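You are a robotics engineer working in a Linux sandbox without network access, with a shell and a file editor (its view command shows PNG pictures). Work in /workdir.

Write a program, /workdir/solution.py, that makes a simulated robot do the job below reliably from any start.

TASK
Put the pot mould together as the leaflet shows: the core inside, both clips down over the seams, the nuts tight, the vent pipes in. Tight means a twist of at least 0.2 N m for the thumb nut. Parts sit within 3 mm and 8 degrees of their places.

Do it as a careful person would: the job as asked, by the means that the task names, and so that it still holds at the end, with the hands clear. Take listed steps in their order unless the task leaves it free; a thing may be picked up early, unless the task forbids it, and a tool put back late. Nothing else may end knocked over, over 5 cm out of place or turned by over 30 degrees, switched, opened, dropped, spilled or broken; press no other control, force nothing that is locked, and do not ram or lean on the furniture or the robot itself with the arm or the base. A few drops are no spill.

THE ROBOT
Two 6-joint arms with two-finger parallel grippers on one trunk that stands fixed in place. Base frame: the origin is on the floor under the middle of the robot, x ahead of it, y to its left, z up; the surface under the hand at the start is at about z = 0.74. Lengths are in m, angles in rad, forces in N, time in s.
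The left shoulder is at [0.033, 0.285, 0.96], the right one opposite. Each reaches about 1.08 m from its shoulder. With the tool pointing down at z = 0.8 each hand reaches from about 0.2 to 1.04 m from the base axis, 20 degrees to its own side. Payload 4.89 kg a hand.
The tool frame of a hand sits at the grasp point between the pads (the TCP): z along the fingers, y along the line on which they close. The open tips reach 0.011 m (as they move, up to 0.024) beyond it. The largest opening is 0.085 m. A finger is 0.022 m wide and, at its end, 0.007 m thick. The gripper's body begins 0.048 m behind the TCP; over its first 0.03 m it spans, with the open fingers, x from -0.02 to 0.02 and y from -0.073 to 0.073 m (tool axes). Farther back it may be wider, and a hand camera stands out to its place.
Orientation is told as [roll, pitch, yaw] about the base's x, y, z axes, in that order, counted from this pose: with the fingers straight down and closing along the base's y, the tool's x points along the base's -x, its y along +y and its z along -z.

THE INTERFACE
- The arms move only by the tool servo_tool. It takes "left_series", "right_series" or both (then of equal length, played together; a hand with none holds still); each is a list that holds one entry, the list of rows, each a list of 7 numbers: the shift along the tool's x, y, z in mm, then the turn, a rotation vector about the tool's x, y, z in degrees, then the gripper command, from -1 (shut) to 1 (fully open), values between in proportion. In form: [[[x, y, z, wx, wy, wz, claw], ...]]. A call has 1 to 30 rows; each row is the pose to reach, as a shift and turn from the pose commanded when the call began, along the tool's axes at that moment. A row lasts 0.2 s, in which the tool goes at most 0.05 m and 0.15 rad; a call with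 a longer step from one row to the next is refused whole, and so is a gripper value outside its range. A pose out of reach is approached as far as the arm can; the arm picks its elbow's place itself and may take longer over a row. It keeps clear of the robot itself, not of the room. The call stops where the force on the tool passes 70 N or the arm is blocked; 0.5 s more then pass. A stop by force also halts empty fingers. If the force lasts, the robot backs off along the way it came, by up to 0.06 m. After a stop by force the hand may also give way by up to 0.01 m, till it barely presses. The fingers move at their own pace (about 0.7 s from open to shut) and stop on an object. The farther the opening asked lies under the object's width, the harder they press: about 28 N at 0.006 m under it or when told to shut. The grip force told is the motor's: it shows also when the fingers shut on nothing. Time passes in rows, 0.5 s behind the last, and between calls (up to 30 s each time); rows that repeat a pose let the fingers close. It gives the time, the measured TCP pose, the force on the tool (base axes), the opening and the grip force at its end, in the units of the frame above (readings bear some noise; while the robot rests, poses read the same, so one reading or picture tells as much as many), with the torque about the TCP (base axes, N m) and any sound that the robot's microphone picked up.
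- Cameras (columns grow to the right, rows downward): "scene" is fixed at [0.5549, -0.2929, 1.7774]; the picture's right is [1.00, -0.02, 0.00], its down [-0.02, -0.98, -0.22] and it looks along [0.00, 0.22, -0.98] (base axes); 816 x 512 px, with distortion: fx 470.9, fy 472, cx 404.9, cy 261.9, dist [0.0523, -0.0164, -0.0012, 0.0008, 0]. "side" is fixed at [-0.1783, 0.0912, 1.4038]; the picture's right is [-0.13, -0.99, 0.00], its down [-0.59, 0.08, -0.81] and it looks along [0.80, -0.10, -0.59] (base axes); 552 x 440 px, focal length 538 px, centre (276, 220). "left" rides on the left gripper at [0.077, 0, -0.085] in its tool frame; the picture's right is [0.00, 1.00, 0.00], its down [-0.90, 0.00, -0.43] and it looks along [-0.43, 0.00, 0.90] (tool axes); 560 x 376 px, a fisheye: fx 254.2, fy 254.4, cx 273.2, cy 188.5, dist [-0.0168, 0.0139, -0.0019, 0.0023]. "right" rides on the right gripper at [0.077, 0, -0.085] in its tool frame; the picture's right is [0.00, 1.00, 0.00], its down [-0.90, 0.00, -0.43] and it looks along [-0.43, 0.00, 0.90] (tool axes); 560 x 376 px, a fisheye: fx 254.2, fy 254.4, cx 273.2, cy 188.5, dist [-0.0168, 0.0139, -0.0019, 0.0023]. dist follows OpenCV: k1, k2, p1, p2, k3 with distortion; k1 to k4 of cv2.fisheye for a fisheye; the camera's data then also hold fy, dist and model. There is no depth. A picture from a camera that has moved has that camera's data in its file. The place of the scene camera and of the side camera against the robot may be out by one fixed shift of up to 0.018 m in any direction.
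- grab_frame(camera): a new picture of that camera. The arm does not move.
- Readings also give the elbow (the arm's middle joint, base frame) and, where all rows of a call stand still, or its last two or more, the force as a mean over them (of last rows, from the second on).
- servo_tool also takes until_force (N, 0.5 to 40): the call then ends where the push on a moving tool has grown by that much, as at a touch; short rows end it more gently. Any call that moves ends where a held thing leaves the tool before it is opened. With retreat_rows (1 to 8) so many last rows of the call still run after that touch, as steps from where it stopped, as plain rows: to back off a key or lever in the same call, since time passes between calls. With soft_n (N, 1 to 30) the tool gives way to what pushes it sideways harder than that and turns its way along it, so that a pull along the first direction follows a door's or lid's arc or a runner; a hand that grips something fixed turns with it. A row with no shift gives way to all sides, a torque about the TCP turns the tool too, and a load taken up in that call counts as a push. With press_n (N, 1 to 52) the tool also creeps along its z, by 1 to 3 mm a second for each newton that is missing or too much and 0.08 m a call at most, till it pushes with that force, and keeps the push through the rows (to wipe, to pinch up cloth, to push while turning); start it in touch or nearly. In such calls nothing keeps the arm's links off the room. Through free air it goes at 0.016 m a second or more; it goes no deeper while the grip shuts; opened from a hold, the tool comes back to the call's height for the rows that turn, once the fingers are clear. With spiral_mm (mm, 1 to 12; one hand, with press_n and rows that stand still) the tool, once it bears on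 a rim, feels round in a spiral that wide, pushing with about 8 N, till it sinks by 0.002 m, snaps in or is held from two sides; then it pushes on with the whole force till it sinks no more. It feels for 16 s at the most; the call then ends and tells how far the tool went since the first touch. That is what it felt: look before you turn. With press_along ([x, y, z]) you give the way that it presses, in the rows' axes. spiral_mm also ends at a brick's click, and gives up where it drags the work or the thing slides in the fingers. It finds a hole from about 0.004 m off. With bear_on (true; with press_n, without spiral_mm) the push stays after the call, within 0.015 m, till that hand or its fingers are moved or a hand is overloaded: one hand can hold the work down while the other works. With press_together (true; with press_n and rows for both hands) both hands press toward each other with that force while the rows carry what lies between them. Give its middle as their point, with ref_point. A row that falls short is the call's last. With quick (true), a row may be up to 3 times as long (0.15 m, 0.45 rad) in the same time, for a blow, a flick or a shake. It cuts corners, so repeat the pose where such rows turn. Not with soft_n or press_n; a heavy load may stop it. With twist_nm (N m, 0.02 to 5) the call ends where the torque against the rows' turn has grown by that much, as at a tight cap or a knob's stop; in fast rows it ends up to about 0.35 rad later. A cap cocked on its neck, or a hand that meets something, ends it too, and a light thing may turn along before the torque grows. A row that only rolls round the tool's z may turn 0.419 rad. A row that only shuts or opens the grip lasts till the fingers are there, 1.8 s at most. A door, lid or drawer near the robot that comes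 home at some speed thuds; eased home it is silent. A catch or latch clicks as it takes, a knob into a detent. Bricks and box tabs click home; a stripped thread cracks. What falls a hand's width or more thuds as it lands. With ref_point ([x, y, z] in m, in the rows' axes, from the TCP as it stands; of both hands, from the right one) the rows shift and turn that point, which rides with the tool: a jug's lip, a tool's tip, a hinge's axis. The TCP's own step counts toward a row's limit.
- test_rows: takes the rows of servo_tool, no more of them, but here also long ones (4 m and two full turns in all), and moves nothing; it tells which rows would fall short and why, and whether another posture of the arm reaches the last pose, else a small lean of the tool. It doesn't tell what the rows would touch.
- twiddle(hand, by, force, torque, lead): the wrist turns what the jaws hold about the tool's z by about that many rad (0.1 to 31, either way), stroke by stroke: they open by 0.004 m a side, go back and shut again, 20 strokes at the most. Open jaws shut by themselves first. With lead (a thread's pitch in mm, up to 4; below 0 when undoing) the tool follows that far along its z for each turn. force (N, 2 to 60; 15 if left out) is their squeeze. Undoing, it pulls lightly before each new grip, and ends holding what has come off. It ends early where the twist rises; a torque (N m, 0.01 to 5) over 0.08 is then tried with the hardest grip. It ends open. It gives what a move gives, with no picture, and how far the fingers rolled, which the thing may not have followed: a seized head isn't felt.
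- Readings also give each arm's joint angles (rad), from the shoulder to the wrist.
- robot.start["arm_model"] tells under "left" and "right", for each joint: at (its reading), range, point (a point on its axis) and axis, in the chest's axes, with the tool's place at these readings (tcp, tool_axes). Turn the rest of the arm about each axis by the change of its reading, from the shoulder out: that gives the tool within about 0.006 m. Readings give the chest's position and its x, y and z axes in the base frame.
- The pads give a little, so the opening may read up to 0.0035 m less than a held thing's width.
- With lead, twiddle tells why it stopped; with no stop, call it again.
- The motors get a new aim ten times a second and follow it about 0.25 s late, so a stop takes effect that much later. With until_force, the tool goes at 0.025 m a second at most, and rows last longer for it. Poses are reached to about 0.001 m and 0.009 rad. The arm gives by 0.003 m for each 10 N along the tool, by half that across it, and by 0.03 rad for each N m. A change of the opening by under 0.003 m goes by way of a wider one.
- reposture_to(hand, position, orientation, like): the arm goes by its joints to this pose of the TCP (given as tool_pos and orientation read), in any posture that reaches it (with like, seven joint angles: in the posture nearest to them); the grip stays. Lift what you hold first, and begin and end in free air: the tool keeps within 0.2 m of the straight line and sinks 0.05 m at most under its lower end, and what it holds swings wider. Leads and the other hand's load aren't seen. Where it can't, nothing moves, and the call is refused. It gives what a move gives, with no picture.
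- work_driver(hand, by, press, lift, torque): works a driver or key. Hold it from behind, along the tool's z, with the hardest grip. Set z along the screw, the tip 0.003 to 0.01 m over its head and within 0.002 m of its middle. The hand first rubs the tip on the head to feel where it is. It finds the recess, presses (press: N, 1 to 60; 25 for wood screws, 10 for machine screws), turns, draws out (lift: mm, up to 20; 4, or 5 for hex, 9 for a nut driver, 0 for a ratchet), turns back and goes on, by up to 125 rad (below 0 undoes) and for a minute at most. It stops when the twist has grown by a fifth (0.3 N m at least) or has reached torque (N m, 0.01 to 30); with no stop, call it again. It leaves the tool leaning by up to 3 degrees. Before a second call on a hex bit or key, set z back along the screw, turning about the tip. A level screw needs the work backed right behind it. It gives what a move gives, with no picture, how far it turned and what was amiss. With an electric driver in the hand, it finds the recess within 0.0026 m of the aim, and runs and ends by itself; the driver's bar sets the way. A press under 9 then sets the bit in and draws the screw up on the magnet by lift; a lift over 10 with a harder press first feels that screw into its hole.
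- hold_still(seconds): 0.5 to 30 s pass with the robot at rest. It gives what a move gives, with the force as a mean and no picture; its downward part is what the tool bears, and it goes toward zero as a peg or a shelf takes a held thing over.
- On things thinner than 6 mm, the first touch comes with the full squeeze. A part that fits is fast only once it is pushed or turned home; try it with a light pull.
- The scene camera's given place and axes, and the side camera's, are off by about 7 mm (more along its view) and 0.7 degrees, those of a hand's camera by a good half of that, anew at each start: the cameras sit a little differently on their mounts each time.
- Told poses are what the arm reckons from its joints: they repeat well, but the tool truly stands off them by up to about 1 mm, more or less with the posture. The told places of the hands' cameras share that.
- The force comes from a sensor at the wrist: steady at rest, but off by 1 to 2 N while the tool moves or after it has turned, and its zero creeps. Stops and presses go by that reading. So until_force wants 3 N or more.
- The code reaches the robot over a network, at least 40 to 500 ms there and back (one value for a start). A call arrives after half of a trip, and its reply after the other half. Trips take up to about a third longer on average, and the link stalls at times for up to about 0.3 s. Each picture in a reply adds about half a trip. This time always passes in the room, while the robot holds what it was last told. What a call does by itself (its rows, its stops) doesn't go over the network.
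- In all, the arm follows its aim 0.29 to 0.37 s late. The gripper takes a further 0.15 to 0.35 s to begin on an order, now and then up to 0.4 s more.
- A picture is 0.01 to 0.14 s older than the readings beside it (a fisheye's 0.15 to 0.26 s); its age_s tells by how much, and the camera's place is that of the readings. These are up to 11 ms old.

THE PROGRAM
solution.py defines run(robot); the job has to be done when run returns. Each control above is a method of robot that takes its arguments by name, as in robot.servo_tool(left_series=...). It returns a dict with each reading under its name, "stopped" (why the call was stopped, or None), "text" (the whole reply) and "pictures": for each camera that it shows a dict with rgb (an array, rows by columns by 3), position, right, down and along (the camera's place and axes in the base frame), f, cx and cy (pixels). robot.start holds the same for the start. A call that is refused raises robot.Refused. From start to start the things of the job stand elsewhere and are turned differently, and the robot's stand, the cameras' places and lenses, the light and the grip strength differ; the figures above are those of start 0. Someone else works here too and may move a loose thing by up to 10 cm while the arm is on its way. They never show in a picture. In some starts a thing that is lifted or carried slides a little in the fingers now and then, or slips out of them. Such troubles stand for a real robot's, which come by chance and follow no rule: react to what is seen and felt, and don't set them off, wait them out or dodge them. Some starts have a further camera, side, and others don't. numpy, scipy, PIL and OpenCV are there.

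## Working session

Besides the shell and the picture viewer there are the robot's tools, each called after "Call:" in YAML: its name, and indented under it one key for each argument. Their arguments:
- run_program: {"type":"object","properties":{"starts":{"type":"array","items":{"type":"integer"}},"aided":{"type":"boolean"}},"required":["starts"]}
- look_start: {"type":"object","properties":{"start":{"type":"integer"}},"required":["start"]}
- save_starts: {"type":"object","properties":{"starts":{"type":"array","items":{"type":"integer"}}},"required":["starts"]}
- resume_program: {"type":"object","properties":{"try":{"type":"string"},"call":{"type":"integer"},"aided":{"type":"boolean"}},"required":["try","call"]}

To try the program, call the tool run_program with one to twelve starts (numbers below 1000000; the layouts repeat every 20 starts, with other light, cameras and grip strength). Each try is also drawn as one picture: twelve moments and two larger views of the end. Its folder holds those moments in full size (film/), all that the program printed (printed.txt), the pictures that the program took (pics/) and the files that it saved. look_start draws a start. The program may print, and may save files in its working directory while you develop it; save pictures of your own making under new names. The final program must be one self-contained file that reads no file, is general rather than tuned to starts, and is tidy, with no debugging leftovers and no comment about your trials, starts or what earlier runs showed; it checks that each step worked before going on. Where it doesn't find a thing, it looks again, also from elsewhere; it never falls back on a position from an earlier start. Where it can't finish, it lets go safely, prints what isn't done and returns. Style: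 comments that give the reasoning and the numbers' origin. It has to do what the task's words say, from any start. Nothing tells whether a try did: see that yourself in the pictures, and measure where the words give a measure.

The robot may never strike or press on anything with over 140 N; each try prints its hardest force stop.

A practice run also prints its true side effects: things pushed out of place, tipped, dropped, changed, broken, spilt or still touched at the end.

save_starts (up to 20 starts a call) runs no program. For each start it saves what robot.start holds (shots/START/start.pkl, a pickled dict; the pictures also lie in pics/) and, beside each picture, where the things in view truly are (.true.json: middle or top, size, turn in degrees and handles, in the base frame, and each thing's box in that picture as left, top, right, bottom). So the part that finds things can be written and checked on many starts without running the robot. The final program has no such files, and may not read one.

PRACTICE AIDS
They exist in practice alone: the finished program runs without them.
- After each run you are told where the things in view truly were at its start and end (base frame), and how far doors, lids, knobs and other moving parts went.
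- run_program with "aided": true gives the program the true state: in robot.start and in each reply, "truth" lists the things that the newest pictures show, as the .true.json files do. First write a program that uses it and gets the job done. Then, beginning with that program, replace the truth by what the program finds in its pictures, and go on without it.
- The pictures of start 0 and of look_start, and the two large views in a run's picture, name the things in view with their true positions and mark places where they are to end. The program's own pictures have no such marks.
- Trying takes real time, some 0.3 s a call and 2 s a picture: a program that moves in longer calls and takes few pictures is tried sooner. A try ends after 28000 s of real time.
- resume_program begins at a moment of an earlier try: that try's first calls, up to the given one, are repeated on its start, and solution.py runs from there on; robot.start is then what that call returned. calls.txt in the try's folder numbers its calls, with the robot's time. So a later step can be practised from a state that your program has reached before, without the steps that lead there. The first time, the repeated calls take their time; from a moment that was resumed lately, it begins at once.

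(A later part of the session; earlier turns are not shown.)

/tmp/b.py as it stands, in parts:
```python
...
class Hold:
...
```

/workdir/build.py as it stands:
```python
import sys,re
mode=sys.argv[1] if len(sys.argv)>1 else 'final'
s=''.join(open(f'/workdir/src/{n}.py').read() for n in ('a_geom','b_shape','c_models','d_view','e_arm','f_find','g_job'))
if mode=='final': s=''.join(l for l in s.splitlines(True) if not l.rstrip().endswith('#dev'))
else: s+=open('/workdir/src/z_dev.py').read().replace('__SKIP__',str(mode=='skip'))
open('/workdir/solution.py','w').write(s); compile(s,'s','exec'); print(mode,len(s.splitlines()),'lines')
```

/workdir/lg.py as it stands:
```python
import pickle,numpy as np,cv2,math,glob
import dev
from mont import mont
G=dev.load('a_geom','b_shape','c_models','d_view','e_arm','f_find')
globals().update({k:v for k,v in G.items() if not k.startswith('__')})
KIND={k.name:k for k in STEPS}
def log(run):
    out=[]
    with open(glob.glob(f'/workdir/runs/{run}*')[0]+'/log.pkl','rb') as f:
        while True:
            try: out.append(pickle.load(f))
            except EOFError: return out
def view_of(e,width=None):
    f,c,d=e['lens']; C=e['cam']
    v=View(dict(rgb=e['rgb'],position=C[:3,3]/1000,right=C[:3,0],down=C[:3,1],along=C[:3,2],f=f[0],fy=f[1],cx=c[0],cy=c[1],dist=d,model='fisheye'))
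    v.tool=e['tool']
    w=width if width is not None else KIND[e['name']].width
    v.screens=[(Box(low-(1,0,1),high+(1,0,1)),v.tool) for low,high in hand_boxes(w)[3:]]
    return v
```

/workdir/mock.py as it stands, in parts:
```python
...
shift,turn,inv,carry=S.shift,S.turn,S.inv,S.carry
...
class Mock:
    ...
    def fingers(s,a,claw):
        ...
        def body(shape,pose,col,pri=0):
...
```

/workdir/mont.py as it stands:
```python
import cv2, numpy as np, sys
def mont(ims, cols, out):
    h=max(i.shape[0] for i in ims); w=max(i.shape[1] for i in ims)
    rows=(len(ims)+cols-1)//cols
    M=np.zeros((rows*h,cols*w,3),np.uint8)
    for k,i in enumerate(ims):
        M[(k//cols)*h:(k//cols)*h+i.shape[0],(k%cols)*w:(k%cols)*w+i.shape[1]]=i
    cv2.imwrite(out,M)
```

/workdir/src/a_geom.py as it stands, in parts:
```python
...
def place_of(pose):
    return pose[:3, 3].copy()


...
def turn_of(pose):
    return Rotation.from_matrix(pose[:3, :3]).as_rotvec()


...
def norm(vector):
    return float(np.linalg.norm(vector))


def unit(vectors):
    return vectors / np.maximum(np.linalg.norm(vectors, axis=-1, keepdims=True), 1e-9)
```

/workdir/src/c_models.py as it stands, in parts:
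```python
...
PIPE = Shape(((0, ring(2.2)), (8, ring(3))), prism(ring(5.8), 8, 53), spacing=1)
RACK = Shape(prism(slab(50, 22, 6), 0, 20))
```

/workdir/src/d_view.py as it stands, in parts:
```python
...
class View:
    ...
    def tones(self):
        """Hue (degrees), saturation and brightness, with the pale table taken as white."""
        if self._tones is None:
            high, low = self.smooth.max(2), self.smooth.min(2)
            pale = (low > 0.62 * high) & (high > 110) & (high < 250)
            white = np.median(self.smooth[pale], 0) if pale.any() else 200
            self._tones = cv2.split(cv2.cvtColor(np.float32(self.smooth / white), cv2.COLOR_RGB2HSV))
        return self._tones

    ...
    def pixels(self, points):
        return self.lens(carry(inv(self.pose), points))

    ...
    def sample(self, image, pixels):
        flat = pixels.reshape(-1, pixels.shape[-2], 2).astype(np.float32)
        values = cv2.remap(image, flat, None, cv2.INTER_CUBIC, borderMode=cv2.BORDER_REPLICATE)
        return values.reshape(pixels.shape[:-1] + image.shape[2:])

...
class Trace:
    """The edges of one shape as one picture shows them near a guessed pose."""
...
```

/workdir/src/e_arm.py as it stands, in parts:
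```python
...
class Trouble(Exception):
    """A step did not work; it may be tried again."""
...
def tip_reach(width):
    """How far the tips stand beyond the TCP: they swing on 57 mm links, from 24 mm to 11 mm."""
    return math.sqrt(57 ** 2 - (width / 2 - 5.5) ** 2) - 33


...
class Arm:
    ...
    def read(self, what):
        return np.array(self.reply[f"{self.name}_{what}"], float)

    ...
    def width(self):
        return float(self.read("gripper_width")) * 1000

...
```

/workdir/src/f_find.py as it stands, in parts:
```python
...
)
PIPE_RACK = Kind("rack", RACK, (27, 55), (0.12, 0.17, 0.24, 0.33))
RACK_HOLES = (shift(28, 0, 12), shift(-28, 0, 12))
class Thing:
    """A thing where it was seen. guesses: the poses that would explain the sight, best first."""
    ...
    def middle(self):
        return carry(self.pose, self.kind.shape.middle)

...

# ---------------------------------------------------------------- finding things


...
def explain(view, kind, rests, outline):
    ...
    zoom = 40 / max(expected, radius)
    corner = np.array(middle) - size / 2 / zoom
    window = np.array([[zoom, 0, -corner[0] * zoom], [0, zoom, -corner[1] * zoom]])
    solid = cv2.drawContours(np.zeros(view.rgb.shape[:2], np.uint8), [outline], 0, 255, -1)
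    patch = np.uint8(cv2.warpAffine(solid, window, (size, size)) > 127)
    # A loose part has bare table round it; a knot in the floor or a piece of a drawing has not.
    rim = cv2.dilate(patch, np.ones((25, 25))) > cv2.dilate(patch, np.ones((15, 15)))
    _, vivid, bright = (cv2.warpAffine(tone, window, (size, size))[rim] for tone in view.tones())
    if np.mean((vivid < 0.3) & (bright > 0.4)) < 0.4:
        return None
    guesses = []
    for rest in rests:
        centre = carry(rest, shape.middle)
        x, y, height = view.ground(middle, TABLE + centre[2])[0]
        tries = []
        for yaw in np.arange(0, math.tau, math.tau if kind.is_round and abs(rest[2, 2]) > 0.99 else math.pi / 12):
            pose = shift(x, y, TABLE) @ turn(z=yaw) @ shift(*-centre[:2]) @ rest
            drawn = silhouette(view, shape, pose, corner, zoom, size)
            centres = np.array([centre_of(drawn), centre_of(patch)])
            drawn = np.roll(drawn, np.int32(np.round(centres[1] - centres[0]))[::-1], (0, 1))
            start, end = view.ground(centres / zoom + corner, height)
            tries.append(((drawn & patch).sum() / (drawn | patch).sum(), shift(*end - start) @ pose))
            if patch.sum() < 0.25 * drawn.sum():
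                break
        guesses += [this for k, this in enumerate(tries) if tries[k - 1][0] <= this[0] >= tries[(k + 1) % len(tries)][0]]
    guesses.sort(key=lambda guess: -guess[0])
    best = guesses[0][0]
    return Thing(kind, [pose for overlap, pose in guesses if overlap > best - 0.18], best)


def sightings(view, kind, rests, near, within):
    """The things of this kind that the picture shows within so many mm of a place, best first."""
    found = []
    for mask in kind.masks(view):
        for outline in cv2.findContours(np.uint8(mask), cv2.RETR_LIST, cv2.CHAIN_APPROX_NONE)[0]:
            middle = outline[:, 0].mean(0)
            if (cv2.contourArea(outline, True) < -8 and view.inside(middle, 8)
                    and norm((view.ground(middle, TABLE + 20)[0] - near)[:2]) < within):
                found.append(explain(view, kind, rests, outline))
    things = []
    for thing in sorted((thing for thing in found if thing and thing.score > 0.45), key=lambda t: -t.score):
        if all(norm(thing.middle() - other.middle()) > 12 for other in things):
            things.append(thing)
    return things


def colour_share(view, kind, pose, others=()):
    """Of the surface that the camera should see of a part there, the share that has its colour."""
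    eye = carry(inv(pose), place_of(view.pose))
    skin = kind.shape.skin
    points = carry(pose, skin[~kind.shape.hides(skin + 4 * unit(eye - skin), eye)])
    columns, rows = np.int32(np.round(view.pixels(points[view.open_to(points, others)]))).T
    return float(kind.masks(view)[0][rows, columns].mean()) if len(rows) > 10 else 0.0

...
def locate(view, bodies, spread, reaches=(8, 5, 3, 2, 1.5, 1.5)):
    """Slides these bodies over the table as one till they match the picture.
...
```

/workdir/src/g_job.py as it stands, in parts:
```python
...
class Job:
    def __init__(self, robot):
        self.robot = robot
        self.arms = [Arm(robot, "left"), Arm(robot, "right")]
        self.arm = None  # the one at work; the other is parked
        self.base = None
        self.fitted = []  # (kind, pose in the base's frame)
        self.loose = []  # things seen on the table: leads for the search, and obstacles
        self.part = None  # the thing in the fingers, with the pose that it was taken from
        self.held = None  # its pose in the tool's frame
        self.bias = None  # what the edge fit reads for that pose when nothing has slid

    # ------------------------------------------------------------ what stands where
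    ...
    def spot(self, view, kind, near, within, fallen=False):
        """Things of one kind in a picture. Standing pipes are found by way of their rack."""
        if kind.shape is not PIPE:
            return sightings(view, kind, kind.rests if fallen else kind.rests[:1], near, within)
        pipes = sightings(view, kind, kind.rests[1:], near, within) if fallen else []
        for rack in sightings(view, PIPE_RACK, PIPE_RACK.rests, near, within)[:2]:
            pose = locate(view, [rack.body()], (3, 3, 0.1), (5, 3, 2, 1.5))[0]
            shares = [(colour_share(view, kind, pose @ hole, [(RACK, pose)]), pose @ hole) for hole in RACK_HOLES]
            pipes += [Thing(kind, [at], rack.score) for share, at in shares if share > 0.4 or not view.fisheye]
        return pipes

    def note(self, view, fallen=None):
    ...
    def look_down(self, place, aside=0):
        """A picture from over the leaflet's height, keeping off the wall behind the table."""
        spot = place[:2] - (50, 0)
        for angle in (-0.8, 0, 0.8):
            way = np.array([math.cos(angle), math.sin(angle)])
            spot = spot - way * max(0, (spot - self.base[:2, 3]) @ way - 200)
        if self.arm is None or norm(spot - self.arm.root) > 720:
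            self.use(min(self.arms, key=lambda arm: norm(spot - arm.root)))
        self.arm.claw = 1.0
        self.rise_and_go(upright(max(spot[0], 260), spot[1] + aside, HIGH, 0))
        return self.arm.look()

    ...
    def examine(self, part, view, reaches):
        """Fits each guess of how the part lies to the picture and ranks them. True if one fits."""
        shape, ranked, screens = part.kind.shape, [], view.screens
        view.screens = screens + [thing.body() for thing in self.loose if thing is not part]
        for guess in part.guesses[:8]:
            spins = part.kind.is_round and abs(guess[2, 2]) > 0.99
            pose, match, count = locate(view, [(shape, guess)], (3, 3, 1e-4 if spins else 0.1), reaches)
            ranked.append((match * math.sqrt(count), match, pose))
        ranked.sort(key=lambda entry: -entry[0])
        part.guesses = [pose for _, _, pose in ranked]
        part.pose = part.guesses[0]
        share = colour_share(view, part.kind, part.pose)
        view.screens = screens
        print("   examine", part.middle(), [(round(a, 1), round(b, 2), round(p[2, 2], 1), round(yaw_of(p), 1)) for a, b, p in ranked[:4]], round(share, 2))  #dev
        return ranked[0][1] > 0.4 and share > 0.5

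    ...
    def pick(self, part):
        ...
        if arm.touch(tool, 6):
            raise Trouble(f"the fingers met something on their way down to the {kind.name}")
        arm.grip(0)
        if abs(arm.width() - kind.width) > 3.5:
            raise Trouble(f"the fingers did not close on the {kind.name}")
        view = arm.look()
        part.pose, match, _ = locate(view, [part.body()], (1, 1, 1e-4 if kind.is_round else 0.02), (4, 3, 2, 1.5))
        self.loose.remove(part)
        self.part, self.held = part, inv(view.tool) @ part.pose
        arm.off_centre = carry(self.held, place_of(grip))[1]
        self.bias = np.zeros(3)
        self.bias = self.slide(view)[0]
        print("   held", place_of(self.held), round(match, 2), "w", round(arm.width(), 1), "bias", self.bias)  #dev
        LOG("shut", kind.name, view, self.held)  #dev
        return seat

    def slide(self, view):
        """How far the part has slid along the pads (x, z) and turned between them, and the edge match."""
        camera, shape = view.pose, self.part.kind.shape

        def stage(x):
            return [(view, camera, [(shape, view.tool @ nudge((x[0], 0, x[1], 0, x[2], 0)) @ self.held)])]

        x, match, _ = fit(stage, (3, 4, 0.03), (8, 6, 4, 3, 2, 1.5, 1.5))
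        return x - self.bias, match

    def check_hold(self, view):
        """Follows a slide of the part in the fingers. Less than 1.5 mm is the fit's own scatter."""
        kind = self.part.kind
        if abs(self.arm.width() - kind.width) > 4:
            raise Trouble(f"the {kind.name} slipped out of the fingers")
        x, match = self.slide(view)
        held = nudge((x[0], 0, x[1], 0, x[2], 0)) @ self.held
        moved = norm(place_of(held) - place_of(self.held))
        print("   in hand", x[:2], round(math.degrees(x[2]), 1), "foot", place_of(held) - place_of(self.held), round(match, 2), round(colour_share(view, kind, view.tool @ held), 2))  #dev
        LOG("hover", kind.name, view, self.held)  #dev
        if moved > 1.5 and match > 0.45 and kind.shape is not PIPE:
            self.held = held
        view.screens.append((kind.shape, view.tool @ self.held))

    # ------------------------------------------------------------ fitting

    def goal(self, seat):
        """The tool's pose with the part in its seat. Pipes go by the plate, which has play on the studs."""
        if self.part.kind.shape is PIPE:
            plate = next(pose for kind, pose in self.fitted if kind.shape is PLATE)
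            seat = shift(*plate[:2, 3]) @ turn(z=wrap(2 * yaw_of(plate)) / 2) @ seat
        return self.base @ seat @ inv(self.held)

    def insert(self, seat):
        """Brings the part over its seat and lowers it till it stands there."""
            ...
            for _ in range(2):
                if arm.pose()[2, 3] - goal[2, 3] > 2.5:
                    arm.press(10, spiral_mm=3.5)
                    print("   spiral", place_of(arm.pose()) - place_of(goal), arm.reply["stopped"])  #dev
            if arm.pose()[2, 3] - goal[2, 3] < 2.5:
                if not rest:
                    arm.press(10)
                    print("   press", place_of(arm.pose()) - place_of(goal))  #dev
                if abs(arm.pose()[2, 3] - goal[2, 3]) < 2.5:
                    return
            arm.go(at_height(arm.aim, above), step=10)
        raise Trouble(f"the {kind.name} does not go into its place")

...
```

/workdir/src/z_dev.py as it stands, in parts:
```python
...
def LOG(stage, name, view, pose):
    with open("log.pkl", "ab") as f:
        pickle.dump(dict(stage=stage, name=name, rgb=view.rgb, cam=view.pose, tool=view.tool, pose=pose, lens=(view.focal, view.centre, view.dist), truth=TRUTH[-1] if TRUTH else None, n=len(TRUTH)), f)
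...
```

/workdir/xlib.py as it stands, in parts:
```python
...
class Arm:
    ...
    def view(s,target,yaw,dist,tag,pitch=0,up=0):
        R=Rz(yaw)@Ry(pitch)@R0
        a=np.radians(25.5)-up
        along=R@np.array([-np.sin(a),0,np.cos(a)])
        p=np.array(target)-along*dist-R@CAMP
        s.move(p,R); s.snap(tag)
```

View /workdir/v/a.png

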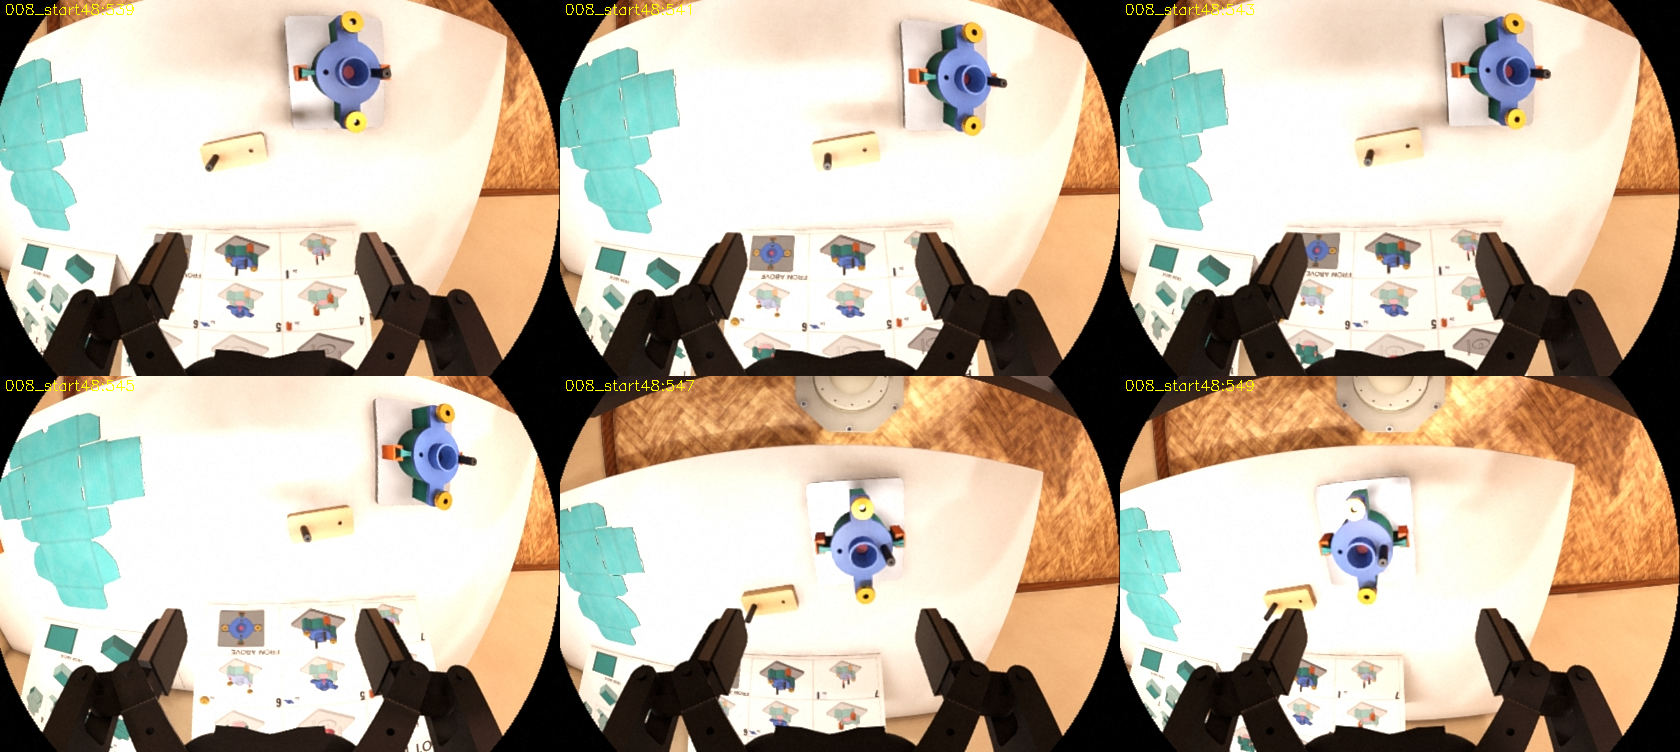

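```bash
cd /workdir && python3 - <<'EOF'
import re
def sub(f,a,b,n=1):
    s=open(f'src/{f}.py').read(); assert a in s,(f,a); open(f'src/{f}.py','w').write(s.replace(a,b,n))
# Hold
s=open('src/f_find.py').read()
s=s.replace('''# ---------------------------------------------------------------- finding things
''','''class Hold:
    """How a part sits in the fingers. The camera rides with them, so its edges keep their pixels unless it slides."""

    def __init__(self, view, part, width):
        self.part, self.width = part, width
        self.first = self.pose = inv(view.tool) @ part.pose
        trace = Trace(view, *part.body(), (), 2)
        clear = trace.weight > 0.3
        self.points, self.normal = carry(self.first, trace.points[clear]), trace.normal[clear]
        self.offset = (trace.target - view.pixels(carry(part.pose, trace.points)))[clear]
        self.sharpest = self._sharpness(view, [np.eye(4)])[0]

    def _sharpness(self, view, slides):
        """For each slide, how clearly the picture has edges where the part's would then be."""
        at = np.array([view.pixels(carry(view.tool @ slide, self.points)) for slide in slides]) + self.offset
        tones = np.array([view.sample(view.smooth, at + step * self.normal) for step in (-2, -1, -0.5, 0.5, 1, 2)])
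        before, on, after = np.linalg.norm(tones[1::2] - tones[::2], axis=-1)
        return (np.maximum(on - np.maximum(before, after), 0) / (on + 6)).mean(1)

    def follow(self, view):
        """A part slides downward, or turns between the pads about 5 mm from their tips."""
        pivot, down = shift(z=tip_reach(self.width) - 5), -view.tool[2, :3]
        slides = [shift(*down * drop) @ pivot @ turn(y=angle) @ inv(pivot)
                  for drop in np.arange(-2, 16, 0.3) for angle in np.arange(-0.2, 0.2, 0.006)]
        sharpness = self._sharpness(view, slides)
        k = sharpness.argmax(); print("   in hand", place_of(slides[k] @ self.first) - place_of(self.first), round(math.degrees(turn_of(slides[k])[1]), 1), round(sharpness[k] / self.sharpest, 2))  #dev
        if sharpness.max() > 0.45 * self.sharpest:
            self.pose = slides[sharpness.argmax()] @ self.first


# ---------------------------------------------------------------- finding things
''')
s=s.replace('''        guesses += [this for k, this in enumerate(tries) if tries[k - 1][0] <= this[0] >= tries[(k + 1) % len(tries)][0]]
    guesses.sort(key=lambda guess: -guess[0])
    best = guesses[0][0]
    return Thing(kind, [pose for overlap, pose in guesses if overlap > best - 0.18], best)''','''        peaks = [this for k, this in enumerate(tries) if tries[k - 1][0] <= this[0] >= tries[(k + 1) % len(tries)][0]]
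        guesses += sorted(peaks, key=lambda guess: -guess[0])[:4]
    guesses.sort(key=lambda guess: -guess[0])
    best = guesses[0][0]
    # A shadow or a glint can spoil the overlap, so the upright pose always stays in the running.
    return Thing(kind, [pose for overlap, pose in guesses if overlap > best - 0.18 or pose[2, 2] > 0.99], best)''')
s=s.replace("RACK, (27, 55)","RACK, (27, 68)")
s=s.replace("    if np.mean((vivid < 0.3) & (bright > 0.4)) < 0.4:","    if np.mean(((vivid < 0.3) | (shape is PIPE)) & (bright > 0.4)) < 0.4:")
open('src/f_find.py','w').write(s)
sub('d_view',"pale = (low > 0.62 * high) & (high > 110) & (high < 250)","pale = (low > 0.62 * high) & (high > 110)")
sub('g_job','''        self.part = None  # the thing in the fingers, with the pose that it was taken from
        self.held = None  # its pose in the tool's frame
        self.bias = None  # what the edge fit reads for that pose when nothing has slid
''','''        self.part = None  # the thing in the fingers, with the pose that it was taken from
        self.hold = None
''')
s=open('src/g_job.py').read()
a=s.index('    def slide(self, view):'); b=s.index('    # ------------------------------------------------------------ fitting')
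s=s[:a]+'''    def check_hold(self, view):
        kind = self.part.kind
        if abs(self.arm.width() - kind.width) > 4:
            raise Trouble(f"the {kind.name} slipped out of the fingers")
        self.hold.follow(view)
        LOG("hover", kind.name, view, self.hold.pose)  #dev
        view.screens.append((kind.shape, view.tool @ self.hold.pose))

'''+s[b:]
s=s.replace('''        self.part, self.held = part, inv(view.tool) @ part.pose
''','''        self.part, self.hold = part, Hold(view, part, arm.width())
''').replace('''        self.bias = np.zeros(3)
        self.bias = self.slide(view)[0]
''','').replace(', "bias", self.bias)',')').replace('self.held','self.hold.pose')
s=s.replace('''        if kind.shape is not PIPE:
            return sightings(view, kind, kind.rests if fallen else kind.rests[:1], near, within)
        pipes = sightings(view, kind, kind.rests[1:], near, within) if fallen else []
        for rack in sightings(view, PIPE_RACK, PIPE_RACK.rests, near, within)[:2]:
            pose = locate(view, [rack.body()], (3, 3, 0.1), (5, 3, 2, 1.5))[0]
            shares = [(colour_share(view, kind, pose @ hole, [(RACK, pose)]), pose @ hole) for hole in RACK_HOLES]
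            pipes += [Thing(kind, [at], rack.score) for share, at in shares if share > 0.4 or not view.fisheye]
        return pipes
''','''        things = []
        for rack in sightings(view, PIPE_RACK, PIPE_RACK.rests, near, within)[:2] if kind.shape is PIPE else ():
            pose = locate(view, [rack.body()], (3, 3, 0.1), (5, 3, 2, 1.5))[0]
            shares = [(colour_share(view, kind, pose @ hole, [(RACK, pose)]), pose @ hole) for hole in RACK_HOLES]
            things += [Thing(kind, [at], rack.score) for share, at in shares if share > 0.4 or not view.fisheye]
        if fallen or kind.shape is not PIPE:
            things += [thing for thing in sightings(view, kind, kind.rests if fallen else kind.rests[:1], near, within)
                       if all(norm(thing.middle() - other.middle()) > 25 for other in things)]
        # What is already fitted is not loose.
        eye, fitted = place_of(view.pose), [self.base @ pose for other, pose in self.fitted if other is kind]
        return [thing for thing in things if all(
            norm(np.cross(carry(pose, kind.shape.middle) - eye, unit(thing.middle() - eye))) > 0.6 * kind.shape.radius
            for pose in fitted)]
''')
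s=s.replace("Standing pipes are found by way of their rack.","A pipe seen end-on is found by way of its rack.")
s=s.replace('''        if self.arm is None or norm(spot - self.arm.root) > 720:
''','''        if self.arm is None or norm(spot - self.arm.root) > 720 or spot[1] * self.arm.side < 150 - 0.7 * spot[0]:
''')
s=s.replace("for guess in part.guesses[:8]:","for guess in part.guesses:")
s=s.replace('''                if abs(arm.pose()[2, 3] - goal[2, 3]) < 2.5:
                    return
''','''                return
''')
open('src/g_job.py','w').write(s)
EOF
python3 build.py full && cat > /tmp/a.py <<'EOF'
import sys,time; sys.path.insert(0,'/workdir')
from lg import *
np.set_printoptions(precision=1,suppress=True,linewidth=200)
for run in ('008_start42','008_start45'):
  for e in log(run):
    if e['stage']=='after': continue
    v=view_of(e); k=KIND[e['name']]
    if e['stage']=='shut': H=Hold(v,Thing(k,[v.tool@e['pose']]),k.width); print(k.name,end=''); continue
    H.follow(v)
EOF
python3 /tmp/a.py | awk '{printf "%s | ", $0}' | tr -s ' '; time python3 mock.py 8 | tail -3 | cut -c1-400
```

```text
full 1241 lines
core in hand [-0. -0. 0.1] -0.1 0.82 | in hand [0.1 0. 0.1] 0.2 0.81 | half in hand [ 0.1 -0. 0.3] 0.2 0.8 | half in hand [-1.8 -0. 5.3] -4.6 0.74 | clip in hand [0.1 0. 0.4] 0.6 0.9 | clip in hand [-0.1 -0. -0.2] -0.5 0.81 | plate in hand [-0. -0. 0.1] -0.1 0.8 | nut in hand [ 0.1 -0. 0.1] 0.6 0.92 | nut in hand [-0.1 0. 5.2] -0.5 0.73 | pipe in hand [-0.1 0. -0.2] -0.1 0.72 | in hand [ 0.2 0. -0.2] 0.2 0.76 | pipe in hand [ 0.2 0. -0.2] 0.2 0.84 | in hand [ 0.2 -0. 0.1] 0.2 0.81 | core in hand [ 0.2 -0. 7. ] 0.9 0.79 | in hand [ 0.3 -0. 6.7] 0.9 0.84 | half in hand [ 1.8 -0. 5.4] 4.7 0.74 | half in hand [1.1 0. 3.4] 3.0 0.92 | clip in hand [ 0.1 -0. 0.1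] 0.2 0.9 | clip in hand [-0. 0. 0.1] -0.1 0.75 | plate in hand [-0. 0. 0.1] -0.1 0.74 | nut in hand [ 0.1 -0. 0.1] 0.9 0.92 | nut in hand [ 0.1 -0. 0.1] 0.6 0.96 | pipe in hand [ 0.2 -0. 0.1] 0.2 1.05 | in hand [ 0.2 -0. 0.1] 0.2 0.8 | pipe in hand [ 0.2 -0. -0.2] 0.2 0.71 | in hand [-0.1 -0. -0.2] -0.1 0.69 |    base [-0. -0.] 0.81 1782
   after [0.3 0.3 0.5 0. ] 0.92 1.0
MOCK t 752 crashes [] [('core', (0, 0, 18), 1.0), ('half', (0, 0, 14), 1.0), ('clip', (0, -56, 14), 1.0), ('half', (0, 0, 14), 1.0), ('clip', (0, 57, 14), 1.0), ('plate', (0, 0, 64), 1.0), ('pipe', (0, -30, 64), 1.0), ('pipe', (0, 30, 64), 1.0), ('nut', (60, 0, 72), 1.0), ('nut', (-60, 0, 72), 1.0)]
real	1m38.160s
user	1m26.783s
sys	0m14.672s
```

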